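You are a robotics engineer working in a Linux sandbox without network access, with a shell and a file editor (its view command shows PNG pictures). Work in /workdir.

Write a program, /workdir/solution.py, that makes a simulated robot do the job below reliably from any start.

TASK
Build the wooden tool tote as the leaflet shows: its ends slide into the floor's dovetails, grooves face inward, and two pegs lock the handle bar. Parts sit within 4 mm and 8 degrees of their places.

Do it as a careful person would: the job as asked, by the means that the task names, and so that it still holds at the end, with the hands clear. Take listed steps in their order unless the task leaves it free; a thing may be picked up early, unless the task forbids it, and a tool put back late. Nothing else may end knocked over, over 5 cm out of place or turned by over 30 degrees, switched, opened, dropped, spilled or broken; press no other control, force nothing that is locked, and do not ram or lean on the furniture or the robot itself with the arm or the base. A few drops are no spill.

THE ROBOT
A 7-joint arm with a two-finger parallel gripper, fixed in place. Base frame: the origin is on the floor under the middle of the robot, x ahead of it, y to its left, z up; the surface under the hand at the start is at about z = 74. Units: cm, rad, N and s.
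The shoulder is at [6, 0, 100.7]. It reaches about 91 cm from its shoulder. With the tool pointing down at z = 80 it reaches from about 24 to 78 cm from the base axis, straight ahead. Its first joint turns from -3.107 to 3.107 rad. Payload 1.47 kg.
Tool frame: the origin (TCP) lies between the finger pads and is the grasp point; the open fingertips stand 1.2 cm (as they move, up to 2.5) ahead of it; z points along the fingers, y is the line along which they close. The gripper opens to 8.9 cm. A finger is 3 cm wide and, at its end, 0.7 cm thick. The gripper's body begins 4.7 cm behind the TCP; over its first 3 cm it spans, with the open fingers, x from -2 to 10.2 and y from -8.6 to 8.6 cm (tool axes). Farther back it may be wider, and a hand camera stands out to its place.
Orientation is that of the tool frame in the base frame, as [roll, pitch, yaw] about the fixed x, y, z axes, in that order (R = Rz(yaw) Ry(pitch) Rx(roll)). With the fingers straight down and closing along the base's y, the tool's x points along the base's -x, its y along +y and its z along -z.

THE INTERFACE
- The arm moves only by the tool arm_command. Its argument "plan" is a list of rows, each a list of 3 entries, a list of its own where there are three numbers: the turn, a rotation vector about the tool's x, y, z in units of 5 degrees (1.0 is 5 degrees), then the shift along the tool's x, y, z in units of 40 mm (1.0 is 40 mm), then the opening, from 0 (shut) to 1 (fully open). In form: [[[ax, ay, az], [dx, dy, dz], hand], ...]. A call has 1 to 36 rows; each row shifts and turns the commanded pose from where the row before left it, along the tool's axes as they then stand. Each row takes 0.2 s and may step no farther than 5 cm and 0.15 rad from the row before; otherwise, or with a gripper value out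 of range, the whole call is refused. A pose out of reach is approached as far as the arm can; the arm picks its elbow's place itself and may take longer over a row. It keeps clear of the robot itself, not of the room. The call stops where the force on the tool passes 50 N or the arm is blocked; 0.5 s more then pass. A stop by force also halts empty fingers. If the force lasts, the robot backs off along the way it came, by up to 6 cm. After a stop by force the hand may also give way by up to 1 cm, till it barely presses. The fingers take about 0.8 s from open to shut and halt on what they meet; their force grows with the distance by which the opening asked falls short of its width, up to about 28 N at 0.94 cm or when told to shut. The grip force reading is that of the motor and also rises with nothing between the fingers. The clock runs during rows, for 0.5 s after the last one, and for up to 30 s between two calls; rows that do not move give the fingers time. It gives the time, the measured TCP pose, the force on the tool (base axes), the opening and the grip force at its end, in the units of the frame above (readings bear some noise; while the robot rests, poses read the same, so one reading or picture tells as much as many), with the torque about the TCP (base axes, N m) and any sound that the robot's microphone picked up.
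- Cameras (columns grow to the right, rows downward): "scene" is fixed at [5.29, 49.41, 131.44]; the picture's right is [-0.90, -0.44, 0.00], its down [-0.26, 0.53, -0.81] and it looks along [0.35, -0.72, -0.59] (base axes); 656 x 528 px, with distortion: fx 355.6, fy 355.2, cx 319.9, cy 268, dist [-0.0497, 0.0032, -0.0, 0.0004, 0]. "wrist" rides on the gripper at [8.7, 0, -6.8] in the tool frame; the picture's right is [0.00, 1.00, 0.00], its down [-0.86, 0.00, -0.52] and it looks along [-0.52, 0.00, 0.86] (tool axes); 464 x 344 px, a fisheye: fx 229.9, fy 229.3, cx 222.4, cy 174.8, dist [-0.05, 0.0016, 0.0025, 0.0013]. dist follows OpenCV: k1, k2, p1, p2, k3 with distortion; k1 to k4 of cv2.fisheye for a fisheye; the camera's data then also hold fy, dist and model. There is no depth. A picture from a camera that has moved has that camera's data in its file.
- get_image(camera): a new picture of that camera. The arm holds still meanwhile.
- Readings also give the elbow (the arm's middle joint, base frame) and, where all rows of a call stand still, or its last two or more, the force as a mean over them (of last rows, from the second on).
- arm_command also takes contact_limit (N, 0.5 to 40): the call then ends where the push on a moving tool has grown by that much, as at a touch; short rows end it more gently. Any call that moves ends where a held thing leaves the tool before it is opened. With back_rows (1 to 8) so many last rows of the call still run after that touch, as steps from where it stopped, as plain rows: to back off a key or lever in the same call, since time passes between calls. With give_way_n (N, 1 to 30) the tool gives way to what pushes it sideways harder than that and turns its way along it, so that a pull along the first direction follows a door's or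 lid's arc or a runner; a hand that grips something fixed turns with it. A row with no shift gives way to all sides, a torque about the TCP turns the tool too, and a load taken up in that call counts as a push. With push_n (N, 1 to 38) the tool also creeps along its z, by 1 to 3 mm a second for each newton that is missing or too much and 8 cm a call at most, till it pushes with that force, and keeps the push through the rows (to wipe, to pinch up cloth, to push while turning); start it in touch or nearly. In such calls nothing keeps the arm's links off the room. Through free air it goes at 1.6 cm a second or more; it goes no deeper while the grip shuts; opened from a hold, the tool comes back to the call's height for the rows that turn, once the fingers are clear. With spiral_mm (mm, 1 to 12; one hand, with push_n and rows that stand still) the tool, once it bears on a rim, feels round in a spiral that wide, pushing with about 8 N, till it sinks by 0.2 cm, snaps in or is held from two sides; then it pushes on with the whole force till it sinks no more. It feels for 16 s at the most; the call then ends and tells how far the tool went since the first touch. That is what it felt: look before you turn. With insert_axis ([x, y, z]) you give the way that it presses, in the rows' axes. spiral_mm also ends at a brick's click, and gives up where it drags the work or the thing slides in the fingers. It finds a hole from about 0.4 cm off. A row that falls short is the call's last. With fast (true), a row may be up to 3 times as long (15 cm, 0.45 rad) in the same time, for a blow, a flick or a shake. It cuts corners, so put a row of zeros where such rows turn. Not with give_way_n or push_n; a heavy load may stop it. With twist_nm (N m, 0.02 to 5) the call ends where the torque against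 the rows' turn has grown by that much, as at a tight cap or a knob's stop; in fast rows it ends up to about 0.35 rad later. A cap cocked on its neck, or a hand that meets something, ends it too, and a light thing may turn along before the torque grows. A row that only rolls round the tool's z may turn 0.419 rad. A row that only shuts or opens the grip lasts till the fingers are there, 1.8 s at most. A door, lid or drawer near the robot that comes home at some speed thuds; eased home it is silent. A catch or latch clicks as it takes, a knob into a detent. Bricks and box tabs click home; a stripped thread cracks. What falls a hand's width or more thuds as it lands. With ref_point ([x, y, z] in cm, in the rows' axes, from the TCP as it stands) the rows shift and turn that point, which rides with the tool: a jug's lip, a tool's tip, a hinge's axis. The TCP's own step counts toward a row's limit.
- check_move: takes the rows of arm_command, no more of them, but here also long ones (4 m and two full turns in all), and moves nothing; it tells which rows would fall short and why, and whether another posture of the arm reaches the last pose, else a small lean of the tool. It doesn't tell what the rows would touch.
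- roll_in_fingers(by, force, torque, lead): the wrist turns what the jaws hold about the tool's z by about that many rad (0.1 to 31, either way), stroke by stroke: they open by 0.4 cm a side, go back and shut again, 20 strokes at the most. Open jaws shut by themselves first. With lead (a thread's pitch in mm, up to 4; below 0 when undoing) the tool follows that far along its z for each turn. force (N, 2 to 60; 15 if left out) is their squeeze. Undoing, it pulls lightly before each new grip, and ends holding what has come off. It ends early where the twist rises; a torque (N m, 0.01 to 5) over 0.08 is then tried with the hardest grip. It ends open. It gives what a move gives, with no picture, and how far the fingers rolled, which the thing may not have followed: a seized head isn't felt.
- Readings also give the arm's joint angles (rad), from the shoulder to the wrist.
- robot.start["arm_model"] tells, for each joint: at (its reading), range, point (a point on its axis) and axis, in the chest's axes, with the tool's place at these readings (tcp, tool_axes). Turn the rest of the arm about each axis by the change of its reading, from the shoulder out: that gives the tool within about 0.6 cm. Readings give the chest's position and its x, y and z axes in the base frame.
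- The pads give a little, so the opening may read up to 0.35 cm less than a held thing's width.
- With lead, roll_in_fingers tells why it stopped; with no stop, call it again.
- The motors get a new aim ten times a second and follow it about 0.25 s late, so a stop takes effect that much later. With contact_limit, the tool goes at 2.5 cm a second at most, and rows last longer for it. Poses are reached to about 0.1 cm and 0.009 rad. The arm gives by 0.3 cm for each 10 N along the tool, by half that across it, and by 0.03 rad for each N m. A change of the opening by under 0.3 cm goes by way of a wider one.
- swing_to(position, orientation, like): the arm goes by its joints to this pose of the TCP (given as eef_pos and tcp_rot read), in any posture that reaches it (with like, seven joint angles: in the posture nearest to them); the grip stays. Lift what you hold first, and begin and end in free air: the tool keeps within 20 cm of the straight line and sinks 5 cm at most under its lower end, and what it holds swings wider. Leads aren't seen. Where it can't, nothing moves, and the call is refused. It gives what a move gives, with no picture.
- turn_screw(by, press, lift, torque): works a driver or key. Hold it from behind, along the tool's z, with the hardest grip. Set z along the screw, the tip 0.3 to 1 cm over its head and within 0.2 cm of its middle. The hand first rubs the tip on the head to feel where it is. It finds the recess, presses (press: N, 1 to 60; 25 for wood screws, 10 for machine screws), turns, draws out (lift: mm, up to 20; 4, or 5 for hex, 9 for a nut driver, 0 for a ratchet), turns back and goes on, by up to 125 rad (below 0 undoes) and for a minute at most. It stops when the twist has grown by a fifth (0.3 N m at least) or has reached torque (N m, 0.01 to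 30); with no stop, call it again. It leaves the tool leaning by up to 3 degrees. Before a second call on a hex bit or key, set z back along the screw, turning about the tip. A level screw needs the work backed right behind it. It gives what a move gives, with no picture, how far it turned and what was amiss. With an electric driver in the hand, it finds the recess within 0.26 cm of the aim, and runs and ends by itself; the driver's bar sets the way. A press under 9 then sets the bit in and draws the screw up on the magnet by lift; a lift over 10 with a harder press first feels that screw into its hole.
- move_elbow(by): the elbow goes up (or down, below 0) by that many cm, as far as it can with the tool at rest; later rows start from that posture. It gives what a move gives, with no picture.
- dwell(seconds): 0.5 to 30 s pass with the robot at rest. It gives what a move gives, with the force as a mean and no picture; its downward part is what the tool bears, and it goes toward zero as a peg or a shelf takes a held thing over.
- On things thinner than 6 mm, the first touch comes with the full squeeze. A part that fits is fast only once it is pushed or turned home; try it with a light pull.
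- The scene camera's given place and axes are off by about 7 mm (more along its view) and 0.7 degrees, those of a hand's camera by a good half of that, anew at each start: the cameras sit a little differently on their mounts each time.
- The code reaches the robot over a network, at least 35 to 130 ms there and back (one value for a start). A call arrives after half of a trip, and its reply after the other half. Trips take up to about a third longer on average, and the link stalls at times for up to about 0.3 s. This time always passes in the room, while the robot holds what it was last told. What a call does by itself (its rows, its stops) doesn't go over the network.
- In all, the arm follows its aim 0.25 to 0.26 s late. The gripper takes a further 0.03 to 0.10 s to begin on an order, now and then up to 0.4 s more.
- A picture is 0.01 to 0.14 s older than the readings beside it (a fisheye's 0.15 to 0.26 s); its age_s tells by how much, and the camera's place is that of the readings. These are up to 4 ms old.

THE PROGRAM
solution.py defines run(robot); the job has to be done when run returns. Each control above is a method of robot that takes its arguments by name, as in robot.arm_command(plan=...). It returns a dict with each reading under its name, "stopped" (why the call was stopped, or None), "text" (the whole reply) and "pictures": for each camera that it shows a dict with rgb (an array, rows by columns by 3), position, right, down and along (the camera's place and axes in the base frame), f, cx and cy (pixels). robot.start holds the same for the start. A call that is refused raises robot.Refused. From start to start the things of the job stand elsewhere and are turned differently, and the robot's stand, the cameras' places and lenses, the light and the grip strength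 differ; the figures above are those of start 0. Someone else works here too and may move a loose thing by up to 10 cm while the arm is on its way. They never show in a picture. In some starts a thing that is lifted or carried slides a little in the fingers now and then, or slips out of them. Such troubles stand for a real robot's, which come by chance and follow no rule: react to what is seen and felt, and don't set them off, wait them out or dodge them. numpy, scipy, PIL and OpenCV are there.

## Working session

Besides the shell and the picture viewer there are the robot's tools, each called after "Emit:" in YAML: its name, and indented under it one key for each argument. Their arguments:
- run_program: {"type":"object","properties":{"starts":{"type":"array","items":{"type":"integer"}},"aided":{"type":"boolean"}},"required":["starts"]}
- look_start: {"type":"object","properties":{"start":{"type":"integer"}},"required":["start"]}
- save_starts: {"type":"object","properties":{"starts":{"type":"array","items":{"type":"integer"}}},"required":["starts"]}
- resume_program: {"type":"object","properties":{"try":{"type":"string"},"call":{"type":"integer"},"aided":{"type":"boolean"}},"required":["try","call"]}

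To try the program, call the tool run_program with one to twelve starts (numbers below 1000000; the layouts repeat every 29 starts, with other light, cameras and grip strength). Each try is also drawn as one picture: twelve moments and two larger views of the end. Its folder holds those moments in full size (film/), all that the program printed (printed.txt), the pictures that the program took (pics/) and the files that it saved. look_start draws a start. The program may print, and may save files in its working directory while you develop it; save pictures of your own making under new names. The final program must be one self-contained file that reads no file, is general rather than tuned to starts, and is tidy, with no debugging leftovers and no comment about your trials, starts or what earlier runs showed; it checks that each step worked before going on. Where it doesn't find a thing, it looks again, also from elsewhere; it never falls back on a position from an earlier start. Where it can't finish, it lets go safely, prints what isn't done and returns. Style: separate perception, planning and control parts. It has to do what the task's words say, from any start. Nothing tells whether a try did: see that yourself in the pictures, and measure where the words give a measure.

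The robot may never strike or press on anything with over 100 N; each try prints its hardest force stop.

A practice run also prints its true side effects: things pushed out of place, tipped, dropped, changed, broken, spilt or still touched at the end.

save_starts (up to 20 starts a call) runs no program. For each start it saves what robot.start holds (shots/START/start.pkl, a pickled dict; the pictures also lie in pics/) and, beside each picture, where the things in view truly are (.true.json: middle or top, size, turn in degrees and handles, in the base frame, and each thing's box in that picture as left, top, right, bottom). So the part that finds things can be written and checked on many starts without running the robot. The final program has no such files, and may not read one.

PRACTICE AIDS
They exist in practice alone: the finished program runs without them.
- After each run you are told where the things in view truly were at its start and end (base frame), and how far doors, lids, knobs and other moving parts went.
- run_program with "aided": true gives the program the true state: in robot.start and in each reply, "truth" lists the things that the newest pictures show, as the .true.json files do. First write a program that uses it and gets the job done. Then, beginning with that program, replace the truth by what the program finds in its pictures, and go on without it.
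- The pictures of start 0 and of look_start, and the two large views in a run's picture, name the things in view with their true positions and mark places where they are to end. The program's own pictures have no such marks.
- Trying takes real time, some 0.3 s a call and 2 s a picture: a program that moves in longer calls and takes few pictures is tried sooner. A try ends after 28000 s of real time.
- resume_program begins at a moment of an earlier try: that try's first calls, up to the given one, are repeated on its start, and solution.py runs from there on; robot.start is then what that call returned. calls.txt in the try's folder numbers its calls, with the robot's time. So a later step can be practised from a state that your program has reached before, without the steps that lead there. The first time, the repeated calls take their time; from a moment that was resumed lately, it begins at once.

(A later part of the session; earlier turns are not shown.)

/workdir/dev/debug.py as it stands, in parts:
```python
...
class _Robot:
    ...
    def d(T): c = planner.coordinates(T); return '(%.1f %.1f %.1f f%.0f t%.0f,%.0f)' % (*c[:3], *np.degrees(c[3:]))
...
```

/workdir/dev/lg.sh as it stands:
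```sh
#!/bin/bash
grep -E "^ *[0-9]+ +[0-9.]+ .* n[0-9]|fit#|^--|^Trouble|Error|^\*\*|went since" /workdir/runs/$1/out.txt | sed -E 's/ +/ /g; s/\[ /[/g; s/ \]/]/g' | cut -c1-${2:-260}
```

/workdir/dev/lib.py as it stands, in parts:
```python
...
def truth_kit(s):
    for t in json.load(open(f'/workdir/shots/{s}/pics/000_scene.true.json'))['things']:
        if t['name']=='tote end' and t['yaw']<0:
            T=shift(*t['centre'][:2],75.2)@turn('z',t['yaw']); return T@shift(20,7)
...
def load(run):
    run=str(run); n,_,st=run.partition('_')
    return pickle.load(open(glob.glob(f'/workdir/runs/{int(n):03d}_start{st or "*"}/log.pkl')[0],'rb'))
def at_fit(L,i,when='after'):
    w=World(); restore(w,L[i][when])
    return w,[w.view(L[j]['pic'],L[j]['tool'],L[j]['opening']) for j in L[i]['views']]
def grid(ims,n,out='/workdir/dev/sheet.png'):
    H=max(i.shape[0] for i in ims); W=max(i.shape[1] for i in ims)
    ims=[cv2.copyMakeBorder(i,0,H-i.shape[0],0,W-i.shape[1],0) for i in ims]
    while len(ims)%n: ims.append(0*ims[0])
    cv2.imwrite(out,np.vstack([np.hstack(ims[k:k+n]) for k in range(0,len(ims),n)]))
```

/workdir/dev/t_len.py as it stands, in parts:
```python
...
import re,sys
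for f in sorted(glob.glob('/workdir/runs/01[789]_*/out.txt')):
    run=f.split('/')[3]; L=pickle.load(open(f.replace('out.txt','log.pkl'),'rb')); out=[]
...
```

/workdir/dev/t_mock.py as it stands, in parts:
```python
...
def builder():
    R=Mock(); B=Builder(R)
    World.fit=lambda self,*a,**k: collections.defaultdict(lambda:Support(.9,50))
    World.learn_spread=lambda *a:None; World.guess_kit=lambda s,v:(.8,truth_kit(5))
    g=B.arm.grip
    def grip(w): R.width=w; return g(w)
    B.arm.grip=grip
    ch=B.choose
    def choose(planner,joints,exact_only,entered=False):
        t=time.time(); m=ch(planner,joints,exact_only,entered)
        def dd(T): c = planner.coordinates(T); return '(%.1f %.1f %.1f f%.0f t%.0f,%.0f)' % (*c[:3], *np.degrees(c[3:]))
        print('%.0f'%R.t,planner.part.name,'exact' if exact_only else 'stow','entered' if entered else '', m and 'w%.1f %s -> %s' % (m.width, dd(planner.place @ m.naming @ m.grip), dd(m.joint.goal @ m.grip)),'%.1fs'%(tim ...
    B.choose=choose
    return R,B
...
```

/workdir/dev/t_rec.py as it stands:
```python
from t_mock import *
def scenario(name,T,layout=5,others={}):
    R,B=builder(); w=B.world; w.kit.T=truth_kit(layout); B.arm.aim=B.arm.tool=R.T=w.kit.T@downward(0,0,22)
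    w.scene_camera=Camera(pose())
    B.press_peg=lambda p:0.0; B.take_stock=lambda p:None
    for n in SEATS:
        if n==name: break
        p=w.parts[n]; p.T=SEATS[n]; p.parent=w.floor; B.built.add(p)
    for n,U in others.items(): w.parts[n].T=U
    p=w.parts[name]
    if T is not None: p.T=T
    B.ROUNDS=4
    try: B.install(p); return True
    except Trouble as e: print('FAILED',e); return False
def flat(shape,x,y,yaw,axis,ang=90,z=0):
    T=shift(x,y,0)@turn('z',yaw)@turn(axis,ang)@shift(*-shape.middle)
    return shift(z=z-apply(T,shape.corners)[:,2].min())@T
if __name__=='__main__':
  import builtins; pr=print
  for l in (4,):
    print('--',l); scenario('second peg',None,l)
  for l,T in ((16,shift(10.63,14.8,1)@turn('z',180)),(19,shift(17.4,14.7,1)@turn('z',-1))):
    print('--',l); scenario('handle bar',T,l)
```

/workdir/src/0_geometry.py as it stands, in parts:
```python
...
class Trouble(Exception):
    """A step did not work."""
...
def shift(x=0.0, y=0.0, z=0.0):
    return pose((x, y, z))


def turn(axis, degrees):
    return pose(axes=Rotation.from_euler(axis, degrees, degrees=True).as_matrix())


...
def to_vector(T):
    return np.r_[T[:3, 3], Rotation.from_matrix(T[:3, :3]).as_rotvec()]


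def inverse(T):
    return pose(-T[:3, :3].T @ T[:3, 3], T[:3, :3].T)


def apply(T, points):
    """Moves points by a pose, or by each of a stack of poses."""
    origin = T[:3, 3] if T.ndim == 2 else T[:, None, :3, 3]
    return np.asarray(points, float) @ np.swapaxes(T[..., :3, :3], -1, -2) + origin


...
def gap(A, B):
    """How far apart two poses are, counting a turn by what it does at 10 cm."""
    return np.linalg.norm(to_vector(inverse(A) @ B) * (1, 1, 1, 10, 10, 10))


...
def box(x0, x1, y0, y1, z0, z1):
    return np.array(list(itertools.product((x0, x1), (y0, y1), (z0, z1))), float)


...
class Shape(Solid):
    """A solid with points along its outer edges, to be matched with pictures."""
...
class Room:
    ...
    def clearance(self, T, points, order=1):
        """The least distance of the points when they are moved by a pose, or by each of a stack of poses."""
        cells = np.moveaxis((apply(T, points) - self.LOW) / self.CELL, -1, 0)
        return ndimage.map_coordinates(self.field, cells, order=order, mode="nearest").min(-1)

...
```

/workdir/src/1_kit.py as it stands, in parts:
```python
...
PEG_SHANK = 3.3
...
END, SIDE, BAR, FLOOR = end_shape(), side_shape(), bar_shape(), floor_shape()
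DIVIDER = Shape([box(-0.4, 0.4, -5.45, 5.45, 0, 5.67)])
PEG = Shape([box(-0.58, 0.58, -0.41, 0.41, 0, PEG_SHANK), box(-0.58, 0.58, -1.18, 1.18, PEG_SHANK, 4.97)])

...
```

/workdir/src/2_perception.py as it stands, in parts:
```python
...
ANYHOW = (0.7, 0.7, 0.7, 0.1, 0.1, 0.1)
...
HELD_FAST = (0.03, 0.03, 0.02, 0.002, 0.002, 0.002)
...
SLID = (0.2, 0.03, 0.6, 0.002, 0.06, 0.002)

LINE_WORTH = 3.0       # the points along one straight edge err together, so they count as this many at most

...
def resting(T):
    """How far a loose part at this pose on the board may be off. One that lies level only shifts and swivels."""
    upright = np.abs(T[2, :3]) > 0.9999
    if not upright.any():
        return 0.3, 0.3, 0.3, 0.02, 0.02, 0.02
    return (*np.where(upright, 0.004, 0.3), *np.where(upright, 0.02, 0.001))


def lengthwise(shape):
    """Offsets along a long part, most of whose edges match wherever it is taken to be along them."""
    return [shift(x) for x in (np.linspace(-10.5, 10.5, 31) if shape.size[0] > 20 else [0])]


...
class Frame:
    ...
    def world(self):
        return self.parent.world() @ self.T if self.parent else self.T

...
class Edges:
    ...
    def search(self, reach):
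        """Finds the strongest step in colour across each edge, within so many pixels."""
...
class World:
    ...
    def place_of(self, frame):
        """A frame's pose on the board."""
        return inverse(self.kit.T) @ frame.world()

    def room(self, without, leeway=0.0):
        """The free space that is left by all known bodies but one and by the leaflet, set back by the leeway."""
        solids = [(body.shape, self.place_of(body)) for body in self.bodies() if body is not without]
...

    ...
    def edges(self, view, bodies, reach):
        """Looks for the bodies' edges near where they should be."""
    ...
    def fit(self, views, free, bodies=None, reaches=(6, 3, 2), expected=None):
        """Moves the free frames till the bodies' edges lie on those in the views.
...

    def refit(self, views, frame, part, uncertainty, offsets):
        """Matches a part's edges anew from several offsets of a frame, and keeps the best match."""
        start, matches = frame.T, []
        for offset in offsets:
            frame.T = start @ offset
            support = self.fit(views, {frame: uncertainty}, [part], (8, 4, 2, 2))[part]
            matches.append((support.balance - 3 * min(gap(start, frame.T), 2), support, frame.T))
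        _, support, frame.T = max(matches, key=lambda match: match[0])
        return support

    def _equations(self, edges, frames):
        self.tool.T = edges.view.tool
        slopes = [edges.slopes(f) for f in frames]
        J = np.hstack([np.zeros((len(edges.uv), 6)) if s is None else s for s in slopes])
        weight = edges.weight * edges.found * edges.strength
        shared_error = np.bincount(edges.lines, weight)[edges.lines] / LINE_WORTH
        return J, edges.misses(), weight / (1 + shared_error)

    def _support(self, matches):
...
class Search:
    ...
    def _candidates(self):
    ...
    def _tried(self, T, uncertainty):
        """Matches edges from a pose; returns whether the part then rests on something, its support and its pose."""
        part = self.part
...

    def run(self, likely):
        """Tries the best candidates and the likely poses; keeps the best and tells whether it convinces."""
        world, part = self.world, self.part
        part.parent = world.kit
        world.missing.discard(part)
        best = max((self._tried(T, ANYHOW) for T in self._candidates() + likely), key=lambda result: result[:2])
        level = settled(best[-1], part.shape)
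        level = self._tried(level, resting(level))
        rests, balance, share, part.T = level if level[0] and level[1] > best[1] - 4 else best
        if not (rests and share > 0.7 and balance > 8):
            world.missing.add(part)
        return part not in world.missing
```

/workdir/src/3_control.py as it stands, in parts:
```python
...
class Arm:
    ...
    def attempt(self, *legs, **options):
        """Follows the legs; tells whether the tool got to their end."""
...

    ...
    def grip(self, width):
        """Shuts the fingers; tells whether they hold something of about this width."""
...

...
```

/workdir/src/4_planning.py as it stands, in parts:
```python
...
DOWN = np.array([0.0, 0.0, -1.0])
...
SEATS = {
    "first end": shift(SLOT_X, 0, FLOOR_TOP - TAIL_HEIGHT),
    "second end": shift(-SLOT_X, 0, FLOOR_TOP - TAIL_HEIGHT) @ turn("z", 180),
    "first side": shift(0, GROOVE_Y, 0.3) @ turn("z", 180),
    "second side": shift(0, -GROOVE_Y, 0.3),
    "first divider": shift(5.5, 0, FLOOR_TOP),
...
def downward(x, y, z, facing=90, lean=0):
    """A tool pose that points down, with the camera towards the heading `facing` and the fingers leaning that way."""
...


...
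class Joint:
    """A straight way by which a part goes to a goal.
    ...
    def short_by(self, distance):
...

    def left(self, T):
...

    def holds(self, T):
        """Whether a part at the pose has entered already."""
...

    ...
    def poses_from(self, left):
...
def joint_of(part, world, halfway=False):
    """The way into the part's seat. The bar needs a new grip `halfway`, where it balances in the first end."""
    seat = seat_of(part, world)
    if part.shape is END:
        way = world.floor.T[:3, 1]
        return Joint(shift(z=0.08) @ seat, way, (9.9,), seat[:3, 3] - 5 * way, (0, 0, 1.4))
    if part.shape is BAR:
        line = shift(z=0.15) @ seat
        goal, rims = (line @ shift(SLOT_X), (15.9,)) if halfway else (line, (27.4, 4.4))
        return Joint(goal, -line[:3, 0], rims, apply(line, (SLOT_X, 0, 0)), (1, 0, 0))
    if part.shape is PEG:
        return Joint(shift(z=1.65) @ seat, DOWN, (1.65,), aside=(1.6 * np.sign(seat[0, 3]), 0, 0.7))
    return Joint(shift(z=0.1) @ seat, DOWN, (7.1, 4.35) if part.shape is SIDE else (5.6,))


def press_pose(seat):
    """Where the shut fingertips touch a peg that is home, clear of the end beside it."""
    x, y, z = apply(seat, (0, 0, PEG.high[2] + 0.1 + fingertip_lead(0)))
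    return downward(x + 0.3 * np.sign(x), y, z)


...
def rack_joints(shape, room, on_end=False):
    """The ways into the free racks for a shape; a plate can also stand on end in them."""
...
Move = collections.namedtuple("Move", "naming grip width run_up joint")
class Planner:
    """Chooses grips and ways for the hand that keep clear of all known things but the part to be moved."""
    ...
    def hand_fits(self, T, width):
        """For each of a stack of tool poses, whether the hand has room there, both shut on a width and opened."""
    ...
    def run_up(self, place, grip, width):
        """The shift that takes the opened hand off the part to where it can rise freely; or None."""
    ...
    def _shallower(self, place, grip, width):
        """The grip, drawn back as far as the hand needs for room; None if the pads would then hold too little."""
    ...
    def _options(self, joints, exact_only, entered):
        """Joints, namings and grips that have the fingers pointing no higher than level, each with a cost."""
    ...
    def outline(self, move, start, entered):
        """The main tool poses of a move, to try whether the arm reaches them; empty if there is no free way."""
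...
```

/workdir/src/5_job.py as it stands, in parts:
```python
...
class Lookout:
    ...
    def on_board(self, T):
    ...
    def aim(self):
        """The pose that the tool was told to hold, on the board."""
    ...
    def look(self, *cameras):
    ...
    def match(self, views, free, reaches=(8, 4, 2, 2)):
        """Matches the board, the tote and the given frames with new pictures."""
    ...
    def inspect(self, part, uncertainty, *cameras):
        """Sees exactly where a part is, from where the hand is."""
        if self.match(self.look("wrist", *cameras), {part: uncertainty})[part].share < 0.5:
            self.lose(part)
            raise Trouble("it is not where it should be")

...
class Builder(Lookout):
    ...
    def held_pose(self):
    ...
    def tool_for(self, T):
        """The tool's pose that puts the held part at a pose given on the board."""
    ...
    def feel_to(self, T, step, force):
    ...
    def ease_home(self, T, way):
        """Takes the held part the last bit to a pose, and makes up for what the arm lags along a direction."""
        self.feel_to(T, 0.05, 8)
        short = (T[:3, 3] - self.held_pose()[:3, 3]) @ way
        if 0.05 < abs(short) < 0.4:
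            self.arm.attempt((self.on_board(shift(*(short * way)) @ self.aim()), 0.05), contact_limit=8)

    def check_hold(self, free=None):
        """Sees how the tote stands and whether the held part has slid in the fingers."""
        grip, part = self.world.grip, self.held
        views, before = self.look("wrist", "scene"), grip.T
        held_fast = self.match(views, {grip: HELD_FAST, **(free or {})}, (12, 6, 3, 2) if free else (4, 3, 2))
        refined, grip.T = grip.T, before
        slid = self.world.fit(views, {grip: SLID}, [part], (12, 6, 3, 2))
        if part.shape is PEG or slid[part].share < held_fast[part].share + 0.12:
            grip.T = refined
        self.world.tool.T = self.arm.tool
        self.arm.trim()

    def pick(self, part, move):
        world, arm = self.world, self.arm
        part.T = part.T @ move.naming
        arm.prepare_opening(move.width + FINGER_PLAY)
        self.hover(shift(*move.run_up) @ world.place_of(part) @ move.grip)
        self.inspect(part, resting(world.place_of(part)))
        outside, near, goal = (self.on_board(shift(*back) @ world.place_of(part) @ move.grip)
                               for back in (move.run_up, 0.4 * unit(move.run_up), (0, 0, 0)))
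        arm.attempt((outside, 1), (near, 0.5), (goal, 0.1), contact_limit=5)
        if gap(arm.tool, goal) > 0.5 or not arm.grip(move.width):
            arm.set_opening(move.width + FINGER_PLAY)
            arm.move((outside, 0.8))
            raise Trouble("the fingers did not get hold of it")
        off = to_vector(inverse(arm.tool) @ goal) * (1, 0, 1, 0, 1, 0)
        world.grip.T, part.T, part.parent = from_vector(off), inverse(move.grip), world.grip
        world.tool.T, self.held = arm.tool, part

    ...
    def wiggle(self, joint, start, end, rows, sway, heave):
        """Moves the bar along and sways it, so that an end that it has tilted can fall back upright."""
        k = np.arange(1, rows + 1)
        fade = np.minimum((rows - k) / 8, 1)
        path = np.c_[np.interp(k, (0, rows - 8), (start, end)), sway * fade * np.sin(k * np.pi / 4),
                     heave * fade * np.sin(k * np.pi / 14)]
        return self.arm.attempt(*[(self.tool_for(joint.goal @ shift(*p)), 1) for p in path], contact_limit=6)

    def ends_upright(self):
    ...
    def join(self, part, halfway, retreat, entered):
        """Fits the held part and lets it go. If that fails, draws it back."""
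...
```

View /workdir/dev/sheet.png

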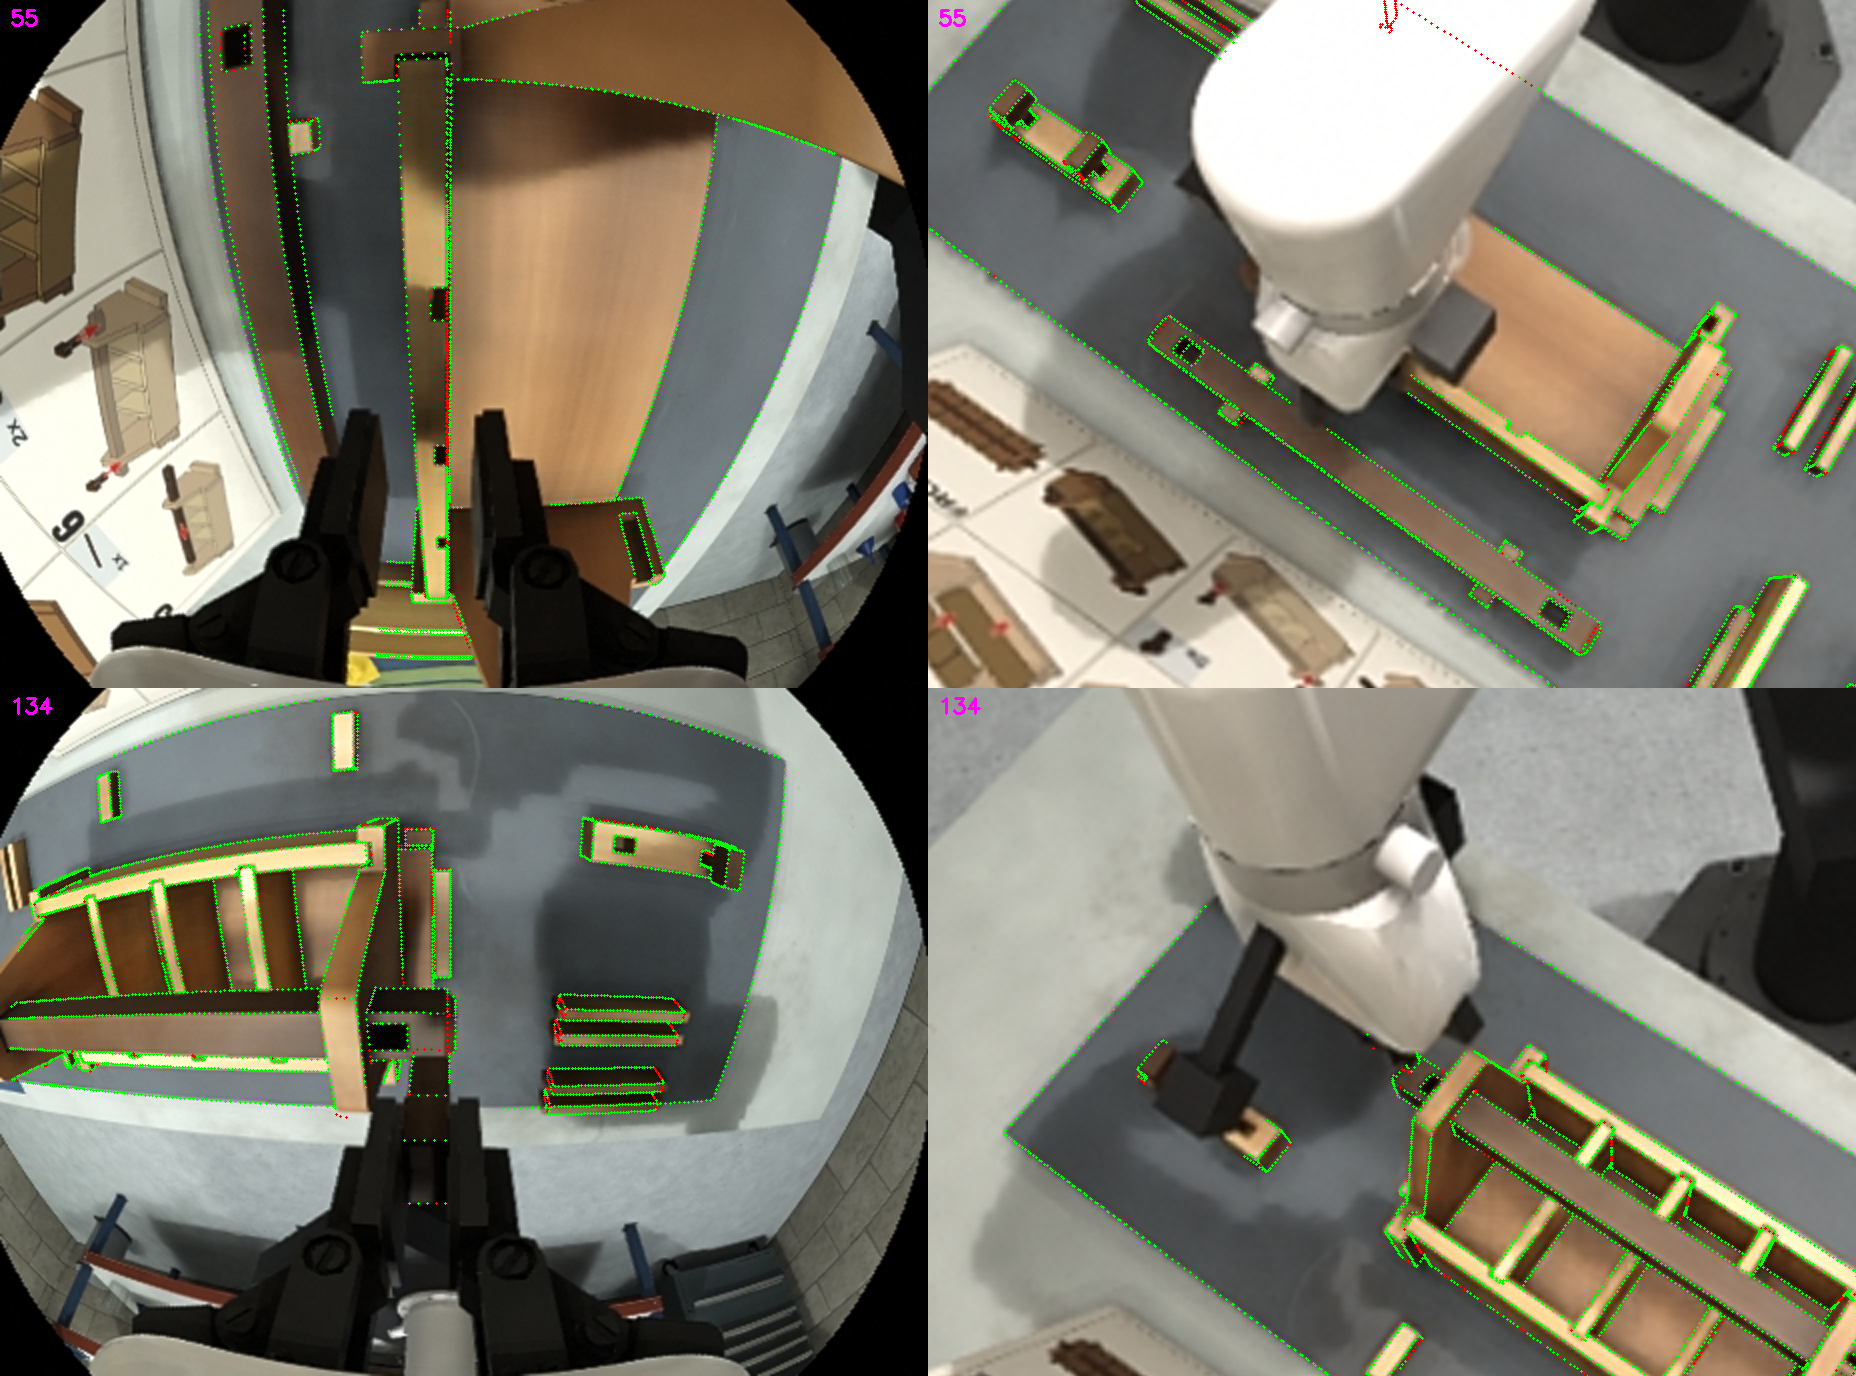

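```bash
cd /workdir/dev && cat > t_peg.py <<'E'
from lib import *
ims=[]
for run,i in (('17_8',149),('17_8',158),('18_2',152),('19_16',144),('19_19',162),('19_20',180),('19_20',189),('18_4',204)):
    L=load(run); w,V=at_fit(L,i,'before'); v=V[0]
    p=[p for p in w.parts.values() if p.parent is w.grip][0]
    w.tool.T=v.tool; x0,y0=172,150
    im=cv2.resize((255*(v.rgb[y0:y0+120,x0:x0+90,::-1]/255)**0.5).astype(np.uint8),None,fx=5,fy=5,interpolation=cv2.INTER_CUBIC)
    for e in w.edges(v,[p],2):
        for q in e.uv: cv2.circle(im,tuple(int(round(c)) for c in (q+.5-(x0,y0))*5-.5),1,(0,255,0),-1)
    ims.append(im)
grid(ims,4)
E
python3 t_peg.py
```

```text
(no output)
```

View /workdir/dev/sheet.png

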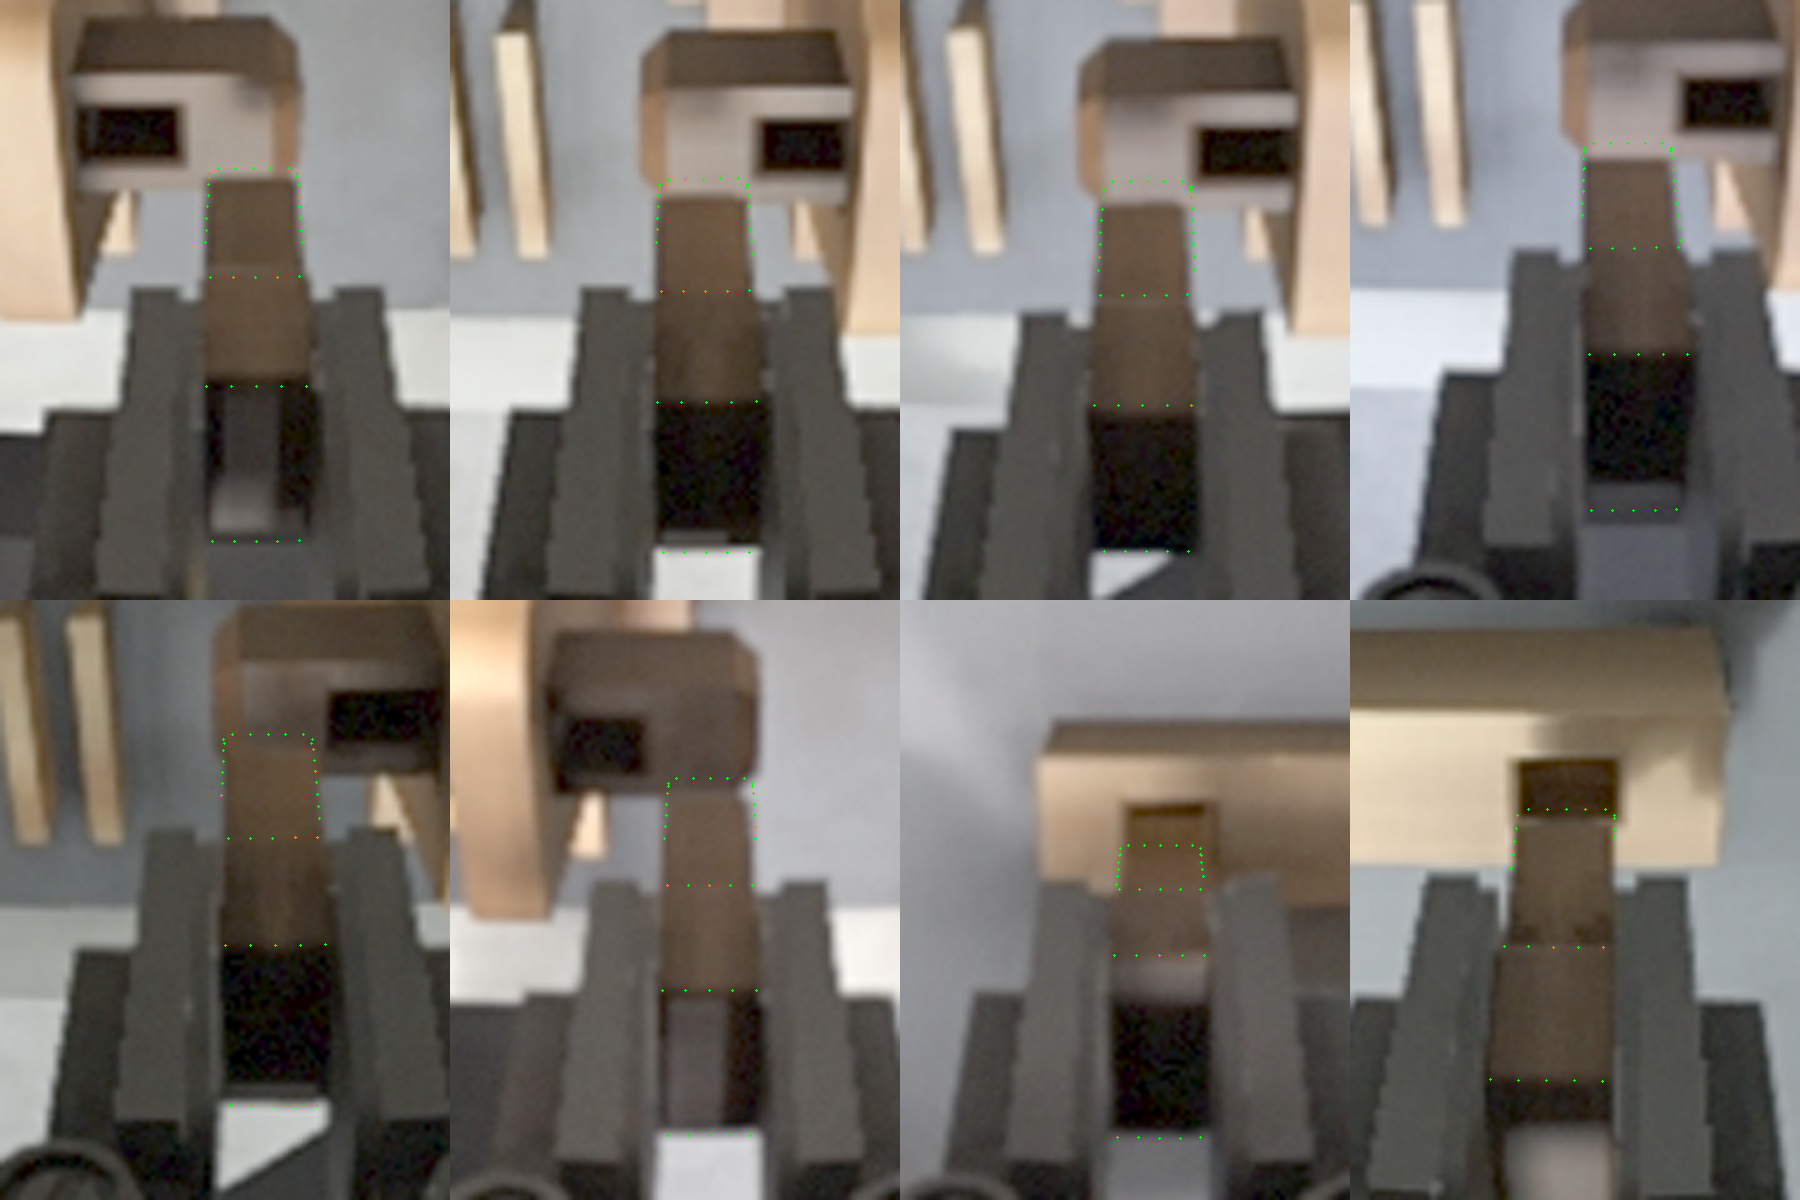

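```bash
cd /workdir && python3 - <<'E'
def sub(p,a,b):
    s=open(p).read(); assert s.count(a)==1,(p,a,s.count(a)); open(p,'w').write(s.replace(a,b))
sub('src/1_kit.py','''PEG = Shape([box(-0.58, 0.58, -0.41, 0.41, 0, PEG_SHANK), box(-0.58, 0.58, -1.18, 1.18, PEG_SHANK, 4.97)])''',
'''PEG = Shape([np.vstack([box(-0.4, 0.4, -0.23, 0.23, 0, 0), box(-0.58, 0.58, -0.41, 0.41, 0.3, PEG_SHANK)]),
             box(-0.58, 0.58, -1.18, 1.18, PEG_SHANK, 4.97)])''')
s=open('src/2_perception.py').read()
a=s.index('    def refit('); b=s.index('    def _equations(')
s=s[:a]+'''    def refit(self, views, frame, part, uncertainty, offsets, gain=0.0):
        """Matches a part's edges anew from several offsets of a frame, in case they have caught on the wrong ones.

        The best match is kept if it raises the share of confirmed edges by the gain. Returns the part's support.
        """
        start = frame.T
        old = self._support([e for view in views for e in self.edges(view, [part], 2)])[part]
        matches = []
        for offset in offsets:
            frame.T = start @ offset
            matches.append((self.fit(views, {frame: uncertainty}, [part], (8, 4, 2, 2))[part], frame.T))
        new, T = max(matches, key=lambda match: match[0].balance - 3 * gap(start, match[1]), default=(old, start))
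        support, frame.T = (new, T) if new.balance > old.balance + 6 and new.share > old.share + gain else (old, start)
        return support

'''+s[b:]
s=s.replace('''    return [shift(x) for x in (np.linspace(-10.5, 10.5, 31) if shape.size[0] > 20 else [0])]''','''    return [shift(x) for x in np.linspace(-10.5, 10.5, 31) if shape.size[0] > 20]''')
s=s.replace('''LINE_WORTH = 3.0 ''','''# From where to look for a part that has slid between the pads.
SLIDES = [shift(x, 0, z) @ turn("y", angle) for x in (-0.7, 0, 0.7) for z in (0, 0.7, 1.4) for angle in (-12, -6, 0, 6, 12)]

LINE_WORTH = 3.0 ''')
open('src/2_perception.py','w').write(s)
E
cd dev && cat > t_slid.py <<'E'
from lib import *
import re,sys
for f in sorted(glob.glob('/workdir/runs/01[789]_*/out.txt')):
    run=f.split('/')[3]; L=pickle.load(open(f.replace('out.txt','log.pkl'),'rb')); out=[]; n=0; t=time.time(); pegs=[]
    for l in open(f):
        m=re.search(r'fit#(\d+) check_hold',l)
        if m:
            w,V=at_fit(L,int(m[1])); p=[p for p in w.parts.values() if p.parent is w.grip][0]; T=w.grip.T
            s0=w.refit(V,w.grip,p,SLID,[])
            if p.shape is PEG: pegs.append('%.2f'%s0.share)
            if s0.share>0.88: continue
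            n+=1; s=w.refit(V,w.grip,p,SLID,SLIDES,0.12); d=to_vector(inverse(T)@w.grip.T)
            if s!=s0: out.append('%s %s %.2f/%.0f>%.2f/%.0f x%.2f z%.2f r%.0f'%(m[1],p.name,*s0,*s,d[0],d[2],d[4]*1000))
    print(run,n,'%.1fs'%((time.time()-t)/max(n,1)),pegs,*out,sep=' | ',flush=True)
E
python3 t_slid.py
```

```text
017_start8 | 7 | 1.4s | ['0.79', '0.76'] | 91 third divider 0.65/-0>0.91/66 x0.02 z0.15 r-52
017_start9 | 2 | 1.1s | []
018_start12 | 8 | 1.3s | ['0.76', '0.74'] | 161 second peg 0.74/11>0.93/26 x-0.04 z0.04 r-13
018_start16 | 4 | 1.5s | [] | 61 second side 0.60/-24>0.92/111 x-0.10 z0.45 r48
018_start2 | 6 | 1.3s | ['0.80', '0.56'] | 152 second peg 0.56/-6>0.92/27 x-0.09 z0.03 r-8
018_start4 | 16 | 1.2s | ['0.76', '0.71', '0.65', '0.54', '0.75', '0.62', '0.71', '0.86', '0.71'] | 82 second divider 0.67/4>0.89/35 x-0.00 z0.05 r-13 | 91 third divider 0.68/6>0.92/45 x0.10 z0.22 r-67 | 156 second peg 0.65/3>0.86/18 x0.24 z-0.21 r-1 | 164 second peg 0.54/-5>0.92/22 x0.26 z-0.21 r10 | 172 second peg 0.75/10>0.87/18 x0.16 z-0.15 r-11 | 180 second peg 0.62/1>0.81/14 x0.21 z-0.19 r-1 | 188 second peg 0.71/7>0.87/19 x0.24 z-0.22 r-6 | 204 second peg 0.71/7>0.87/17 x0.25 z-0.25 r-5
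019_start16 | 11 | 1.4s | ['0.79', '0.86'] | 48 first side 0.48/-85>0.89/111 x-0.01 z0.67 r25 | 83 second divider 0.71/15>0.92/66 x-0.03 z0.35 r-2
019_start19 | 10 | 1.5s | ['0.60', '0.72'] | 153 first peg 0.60/-3>0.77/14 x-0.07 z-0.15 r14
019_start20 | 15 | 1.4s | ['0.72', '0.69', '0.75'] | 26 handle bar 0.49/-70>0.74/34 x-1.39 z-0.01 r1 | 83 second side 0.72/23>0.90/90 x-0.34 z0.34 r-18 | 189 second peg 0.69/6>0.83/17 x-0.58 z0.06 r248
019_start4 | 4 | 1.5s | ['0.89', '0.94'] | 47 first side 0.70/19>0.95/154 x-0.16 z0.56 r57
```

```bash
cd /workdir && python3 - <<'E'
def sub(p,a,b):
    s=open(p).read(); assert s.count(a)==1,(p,a,s.count(a)); open(p,'w').write(s.replace(a,b))
sub('src/2_perception.py','''SLIDES = [shift(x, 0, z) @ turn("y", angle) for x in (-0.7, 0, 0.7) for z in (0, 0.7, 1.4) for angle in (-12, -6, 0, 6, 12)]''',
'''SLIDES = [shift(z=z) @ turn("y", angle) for z in (0, 0.5, 1, 1.5) for angle in (-12, -8, -4, 0, 4, 8, 12)]''')
sub('src/2_perception.py','''        best = max((self._tried(T, ANYHOW) for T in self._candidates() + likely), key=lambda result: result[:2])
''','''        part.T = max((self._tried(T, ANYHOW) for T in self._candidates() + likely), key=lambda result: result[:2])[-1]
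        world.refit(self.views, part, part, ANYHOW, lengthwise(part.shape))
        best = self._tried(part.T, ANYHOW)
''')
sub('src/5_job.py','''        if self.match(self.look("wrist", *cameras), {part: uncertainty})[part].share < 0.5:
''','''        views = self.look("wrist", *cameras)
        share = self.match(views, {part: uncertainty})[part].share
        if max(share, self.world.refit(views, part, part, uncertainty, lengthwise(part.shape)).share) < 0.55:
''')
sub('src/5_job.py','''        grip, part = self.world.grip, self.held
        views, before = self.look("wrist", "scene"), grip.T
        held_fast = self.match(views, {grip: HELD_FAST, **(free or {})}, (12, 6, 3, 2) if free else (4, 3, 2))
        refined, grip.T = grip.T, before
        slid = self.world.fit(views, {grip: SLID}, [part], (12, 6, 3, 2))
        if part.shape is PEG or slid[part].share < held_fast[part].share + 0.12:
            grip.T = refined
        self.world.tool.T = self.arm.tool
''','''        world, views = self.world, self.look("wrist", "scene")
        self.match(views, {world.grip: HELD_FAST, **(free or {})}, (12, 6, 3, 2) if free else (4, 3, 2))
        world.refit(views, world.grip, self.held, SLID, SLIDES, gain=0.12)
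        world.tool.T = self.arm.tool
''')
sub('src/5_job.py','''        short = (T[:3, 3] - self.held_pose()[:3, 3]) @ way
        if 0.05 < abs(short) < 0.4:
            self.arm.attempt((self.on_board(shift(*(short * way)) @ self.aim()), 0.05), contact_limit=8)
''','''        for _ in range(3):
            short = (T[:3, 3] - self.held_pose()[:3, 3]) @ way
            if 0.04 < abs(short) < 0.4:
                self.arm.attempt((self.on_board(shift(*(short * way)) @ self.aim()), 0.05), contact_limit=6)
''')
sub('src/5_job.py','''        self.inspect(part, resting(world.place_of(part)))
        outside''','''        planned = world.place_of(part)
        self.inspect(part, resting(planned))
        if gap(planned, world.place_of(part)) > 1.5:
            raise Trouble("it has been moved")
        outside''')
sub('src/4_planning.py','''    return Joint(shift(z=0.1) @ seat, DOWN, (7.1, 4.35) if part.shape is SIDE else (5.6,))
''','''    if part.shape is DIVIDER:
        return Joint(shift(z=0.1) @ seat, DOWN, (5.6,))
    joint = Joint(shift(z=0.1) @ seat, DOWN, (7.1, 4.35, 1.4))
    if joint.holds(shift(z=joint.rims[0] - joint.rims[1]) @ world.place_of(part)):
        # Once in the grooves, a side takes the ends along, and it has to pass the floor's edge.
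        aside = apply(inverse(world.floor.T @ SEATS[part.name]), seat[:3, 3])[1]
        return Joint(joint.goal @ shift(y=-0.05 - aside), DOWN, joint.rims)
    return joint
''')
E
cd dev && python3 t_slid.py
```

```text
017_start8 | 7 | 0.9s | ['0.79', '0.76'] | 91 third divider 0.65/-0>0.91/66 x0.02 z0.15 r-52
017_start9 | 2 | 0.8s | []
018_start12 | 8 | 0.9s | ['0.76', '0.74'] | 161 second peg 0.74/11>0.93/26 x-0.03 z0.03 r-14
018_start16 | 4 | 1.0s | [] | 61 second side 0.60/-24>0.93/112 x-0.10 z0.45 r49
018_start2 | 6 | 0.9s | ['0.80', '0.56'] | 152 second peg 0.56/-6>0.93/28 x-0.11 z0.05 r-7
018_start4 | 16 | 0.8s | ['0.76', '0.71', '0.65', '0.54', '0.75', '0.62', '0.71', '0.86', '0.71'] | 82 second divider 0.67/4>0.89/35 x-0.00 z0.05 r-13 | 91 third divider 0.68/6>0.91/43 x0.07 z0.23 r-59 | 148 second peg 0.71/7>0.87/18 x0.23 z-0.23 r-14 | 156 second peg 0.65/3>0.86/18 x0.24 z-0.21 r-1 | 164 second peg 0.54/-5>0.91/22 x0.28 z-0.22 r6 | 172 second peg 0.75/10>0.90/20 x0.16 z-0.15 r-8 | 180 second peg 0.62/1>0.82/14 x0.24 z-0.21 r-3 | 188 second peg 0.71/7>0.87/18 x0.24 z-0.22 r-5 | 204 second peg 0.71/7>0.87/17 x0.25 z-0.25 r-5
019_start16 | 11 | 0.9s | ['0.79', '0.86'] | 48 first side 0.48/-85>0.89/111 x-0.01 z0.67 r24 | 83 second divider 0.71/15>0.92/66 x0.03 z0.20 r-7
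019_start19 | 10 | 0.9s | ['0.60', '0.72'] | 153 first peg 0.60/-3>0.80/17 x-0.06 z-0.16 r13
019_start20 | 15 | 0.9s | ['0.72', '0.69', '0.75'] | 83 second side 0.72/23>0.88/81 x-0.14 z0.20 r-15
019_start4 | 4 | 1.0s | ['0.89', '0.94'] | 47 first side 0.70/19>0.95/155 x-0.16 z0.55 r56
```

```bash
cd /workdir && python3 - <<'E'
def sub(p,a,b):
    s=open(p).read(); assert s.count(a)==1,(p,a,s.count(a)); open(p,'w').write(s.replace(a,b))
s=open('src/4_planning.py').read()
a=s.index('    if part.shape is DIVIDER:\n        return Joint'); b=s.index('def press_pose')
s=s[:a]+'''    joint = Joint(shift(z=0.1) @ seat, DOWN, (7.1, 4.35, 1.4) if part.shape is SIDE else (5.6,))
    place = world.place_of(part)
    if part.shape is SIDE and joint.holds(place) and joint.left(place) < joint.rims[1]:
        # Once in the grooves, a side takes the ends along; what counts then is that it clears the floor's edge.
        return Joint(world.floor.T @ SEATS[part.name] @ shift(0, -0.05, 0.1), DOWN, joint.rims)
    return joint


'''+s[b:]
open('src/4_planning.py','w').write(s)
sub('src/5_job.py','''        return self.arm.attempt(*[(self.tool_for(joint.goal @ shift(*p)), 1) for p in path], contact_limit=6)
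''','''        legs = [(self.tool_for(joint.goal @ shift(*p)), 1) for p in path]
        return self.arm.attempt(*legs, contact_limit=7) or self.feel_to(joint.short_by(end), 0.1, 6)
''')
E
cd dev && sed -i 's/    World.learn_spread=lambda/    World.refit=lambda *a,**k: Support(.9,50)\n    World.learn_spread=lambda/' t_mock.py && cat > t_rec2.py <<'E'
from t_rec import *
import io,contextlib
def go(label,name,T,layout=5,others={}):
    buf=io.StringIO(); t=time.time()
    with contextlib.redirect_stdout(buf): ok=scenario(name,T,layout,others)
    L=[l for l in buf.getvalue().split('\n') if l and 'leans' not in l and ' None ' not in l]
    print('==',label,ok,'%.0fs'%(time.time()-t)); print(''.join('     '+l[:140]+'\n' for l in L[:6]),end='',flush=True)
if __name__=='__main__':
    go('end flat front','first end',flat(END,-2,-12,80,'y'))
    go('end flat on floor','first end',flat(END,0,0,20,'y',z=1.8))
    go('end flat on floor b','second end',flat(END,-2,0,170,'y',-90,z=1.8))
    go('side flat on floor','first side',flat(SIDE,0,0,3,'x',z=1.8))
    go('side flat on floor b','first side',flat(SIDE,0,0,3,'x',-90,z=1.8))
    go('side flat front','second side',flat(SIDE,5,-11,3,'x'))
    go('side flat right','first side',flat(SIDE,27.5,0,0,'x'))
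    go('divider flat board','first divider',flat(DIVIDER,-15,11,30,'y'))
    go('divider flat in tote','first divider',flat(DIVIDER,0,0,90,'y',z=1.8))
    go('divider flat on sides','first divider',flat(DIVIDER,0,0,5,'y',z=7.5))
    go('peg flat','first peg',flat(PEG,19,2,30,'y'))
    go('peg flat b','first peg',flat(PEG,19,2,30,'x',80))
    go('peg in tote','second peg',flat(PEG,-3,2.5,90,'y',z=1.8))
    go('bar rolled','handle bar',flat(BAR,10,-11,3,'x'))
E
python3 t_rec2.py
```

```text
== end flat front False 8s
     Trouble with the first end: there is no way to grip the first end.
     Trouble with the first end: there is no way to grip the first end.
     Trouble with the first end: there is no way to grip the first end.
     Trouble with the first end: there is no way to grip the first end.
     FAILED the first end is not in its place
== end flat on floor True 2s
     0 first end stow  w6.0 (6.2 2.3 4.5 f20 t0,45) -> (-17.9 -7.0 13.9 f180 t-0,-45) 0.4s
     29 first end exact  w1.2 (-20.0 -7.0 11.6 f270 t-0,0) -> (11.5 0.0 12.6 f90 t0,-0) 0.2s
== end flat on floor b True 1s
     0 second end stow  w6.0 (3.9 -1.0 4.1 f170 t0,0) -> (-21.7 -7.0 13.3 f180 t0,90) 0.6s
     28 second end exact  w1.2 (-20.0 -7.0 11.6 f90 t-0,0) -> (-11.5 -0.0 12.6 f90 t-0,-0) 0.2s
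== side flat on floor True 5s
     0 first side stow  w7.2 (1.7 0.1 4.3 f3 t-0,-30) -> (27.0 -8.3 9.9 f-90 t-0,60) 0.9s
     33 first side stow  w1.0 (24.3 -6.3 14.4 f0 t-0,-45) -> (29.9 -6.3 6.4 f0 t0,45) 0.4s
     63 first side exact  w1.0 (29.0 -6.3 6.7 f0 t0,0) -> (2.0 5.6 7.1 f0 t0,0) 0.7s
== side flat on floor b True 4s
     0 first side stow  w7.2 (1.7 0.1 4.3 f3 t-0,-30) -> (27.0 -8.3 9.9 f-90 t0,60) 0.8s
     33 first side exact  w1.0 (29.7 -6.3 5.5 f-0 t0,45) -> (-6.0 5.6 6.7 f180 t0,-45) 0.9s
== side flat front True 4s
     0 second side stow  w7.2 (6.6 -10.9 2.5 f3 t-0,-45) -> (27.0 -10.5 10.0 f90 t-0,45) 0.8s
     29 second side exact  w1.0 (29.7 -12.5 5.3 f0 t-0,45) -> (6.2 -5.6 6.7 f0 t-0,-45) 0.3s
== side flat right True 4s
     0 first side stow  w7.2 (35.9 0.0 2.5 f-0 t-0,45) -> (27.0 -8.3 20.0 f90 t-0,-45) 0.8s
     28 first side exact  w1.0 (29.7 -6.3 5.5 f0 t-0,45) -> (6.0 5.6 6.7 f0 t-0,-45) 0.4s
== divider flat board False 68s
     Trouble with the first divider: there is no way to grip the first divider.
     Trouble with the first divider: there is no way to grip the first divider.
     Trouble with the first divider: there is no way to grip the first divider.
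     Trouble with the first divider: there is no way to grip the first divider.
     FAILED the first divider is not in its place
== divider flat in tote False 64s
     Trouble with the first divider: there is no way to grip the first divider.
     Trouble with the first divider: there is no way to grip the first divider.
     Trouble with the first divider: there is no way to grip the first divider.
     Trouble with the first divider: there is no way to grip the first divider.
     FAILED the first divider is not in its place
== divider flat on sides True 6s
     0 first divider stow  w5.7 (0.1 -0.8 8.4 f95 t-0,-60) -> (-23.0 8.5 6.4 f180 t-0,30) 1.6s
     27 first divider exact  w0.8 (-22.5 5.6 8.6 f90 t-0,-60) -> (5.5 3.1 7.6 f90 t-0,30) 0.9s
== peg flat False 11s
     Trouble with the first peg: there is no way to grip the first peg.
     Trouble with the first peg: there is no way to grip the first peg.
     Trouble with the first peg: there is no way to grip the first peg.
     Trouble with the first peg: there is no way to grip the first peg.
     FAILED the first peg is not in its place
== peg flat b True 1s
     0 first peg stow  w1.2 (20.5 -0.6 3.4 f-60 t0,35) -> (25.0 4.2 6.3 f90 t-0,-45) 0.2s
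     28 first peg exact  w1.2 (25.0 6.0 6.5 f90 t0,0) -> (12.8 -0.0 18.1 f90 t-0,-0) 0.2s
== peg in tote False 20s
     Trouble with the second peg: there is no way to grip the second peg.
     Trouble with the second peg: there is no way to grip the second peg.
     Trouble with the second peg: there is no way to grip the second peg.
     Trouble with the second peg: there is no way to grip the second peg.
     FAILED the second peg is not in its place
== bar rolled True 2s
     0 handle bar exact  w2.0 (16.0 -10.7 2.7 f3 t-0,-0) -> (17.5 -1.7 12.8 f0 t90,-0) 0.8s
     48 handle bar exact entered w2.0 (3.5 0.0 14.0 f180 t-0,0) -> (-8.0 -0.0 14.2 f180 t0,0) 0.3s<string>:872: UserWarning: Gimbal lock detected. Setting third angle to zero since it is not possible to uniquely determine all angles.
<string>:946: UserWarning: Gimbal lock detected. Setting third angle to zero since it is not possible to uniquely determine all angles.
<string>:890: UserWarning: Gimbal lock detected. Setting third angle to zero since it is not possible to uniquely determine all angles.
```

```bash
cd /workdir/dev && cat > t_why.py <<'E'
from t_rec import *
import warnings; warnings.simplefilter('ignore')
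def world_for(name,T,layout=5):
    R,B=builder(); w=B.world; w.kit.T=truth_kit(layout); B.arm.aim=B.arm.tool=R.T=w.kit.T@downward(0,0,22)
    for n in SEATS:
        if n==name: break
        p=w.parts[n]; p.T=SEATS[n]; p.parent=w.floor; B.built.add(p)
    w.parts[name].T=T; return B,w,w.parts[name]
def why(name,T,layout=5):
    B,w,p=world_for(name,T,layout); P=Planner(w,p); print(name,'clearance',P.room.clearance(T,p.shape.skin))
    for on_end in (False,True):
        joints=rack_joints(p.shape,P.room,on_end); c=collections.Counter()
        options=sorted(P._options(joints,False,False),key=lambda o:o[0])
        for k,(_,joint,naming,grip,width) in enumerate(options):
            place=P.place@naming; way_in=joint.poses_from(joint.left(joint.mouth)); tag=(width,k<600)
            if not P.hand_fits(shift(z=0.5)@way_in[-1:]@grip,width).all(): c[tag,'goal']+=1; continue
            grip=P._shallower(place,grip,width)
            if grip is None: c[tag,'shallow']+=1; continue
            if not P.hand_fits(way_in@grip,width).all(): c[tag,'way']+=1; continue
            r=[P.run_up(U,grip,width) for U in (place,joint.goal)]
            c[tag,'runup0' if r[0] is None else 'runup1' if r[1] is None else 'ok' if P.outline(Move(naming,grip,width,r[0],joint),B.aim(),False) else 'outline']+=1
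            if c[tag,'ok']>3: break
        print(on_end,len(joints),len(options),dict(c))
if __name__=='__main__':
    why('first peg',flat(PEG,19,2,30,'y'))
    why('first divider',flat(DIVIDER,-21,1,80,'y'))
    why('first end',flat(END,-2,-13,0,'y'))
    why('first end',flat(END,-2,-13,80,'y'))
E
python3 t_why.py; cd ..; dev/lg.sh 019_start19 200 | sed -n '/choose second peg/,$p' | grep carry
```

```text
first peg clearance 0.0
False 2 264 {((2.36, True), 'goal'): 28, ((2.36, True), 'shallow'): 28, ((1.16, True), 'shallow'): 108, ((1.16, True), 'goal'): 100}
True 0 0 {}
first divider clearance 0.0
False 2 3120 {((5.67, True), 'goal'): 244, ((0.8, True), 'goal'): 208, ((0.8, True), 'shallow'): 148, ((5.67, False), 'goal'): 796, ((0.8, False), 'goal'): 1400, ((0.8, False), 'shallow'): 324}
True 4 5280 {((5.67, True), 'shallow'): 236, ((5.67, True), 'goal'): 364, ((5.67, False), 'shallow'): 212, ((5.67, False), 'goal'): 308, ((0.8, False), 'shallow'): 1440, ((0.8, False), 'goal'): 2720}
first end clearance 0.0
False 2 184 {((6.0, True), 'shallow'): 18, ((6.0, True), 'way'): 1, ((6.0, True), 'ok'): 4, ((6.0, True), 'goal'): 3, ((1.2, True), 'shallow'): 5, ((1.2, True), 'goal'): 10}
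True 0 0 {}
first end clearance 8.881784e-16
False 2 184 {((6.0, True), 'shallow'): 24, ((6.0, True), 'goal'): 4, ((1.2, True), 'shallow'): 44, ((1.2, True), 'goal'): 112}
True 0 0 {}
226 516.1 carry<advance n10 at [30.84 6.06 9.98] e[-0.18 0.05 0.02 | -2 -1 -3] F [0.4 0.4 -0.2] M [0.01 0. 0.01] w 1.19 co=8 
227 523.9 carry<advance n36 at [-14.94 3.39 21.2] e[-0.07 0.26 -0.05 | -0 -1 -5] F [-0.3 -0.4 -1.1] M [0.03 -0.01 -0.] w 1.19 
228 526.3 carry<advance n9 at [-14.6 0.54 21.29] e[-0.12 0.27 0.04 | 0 -1 -6] F [0.4 -0.2 -0.4] M [0.01 0.05 0.02] w 1.19 
```

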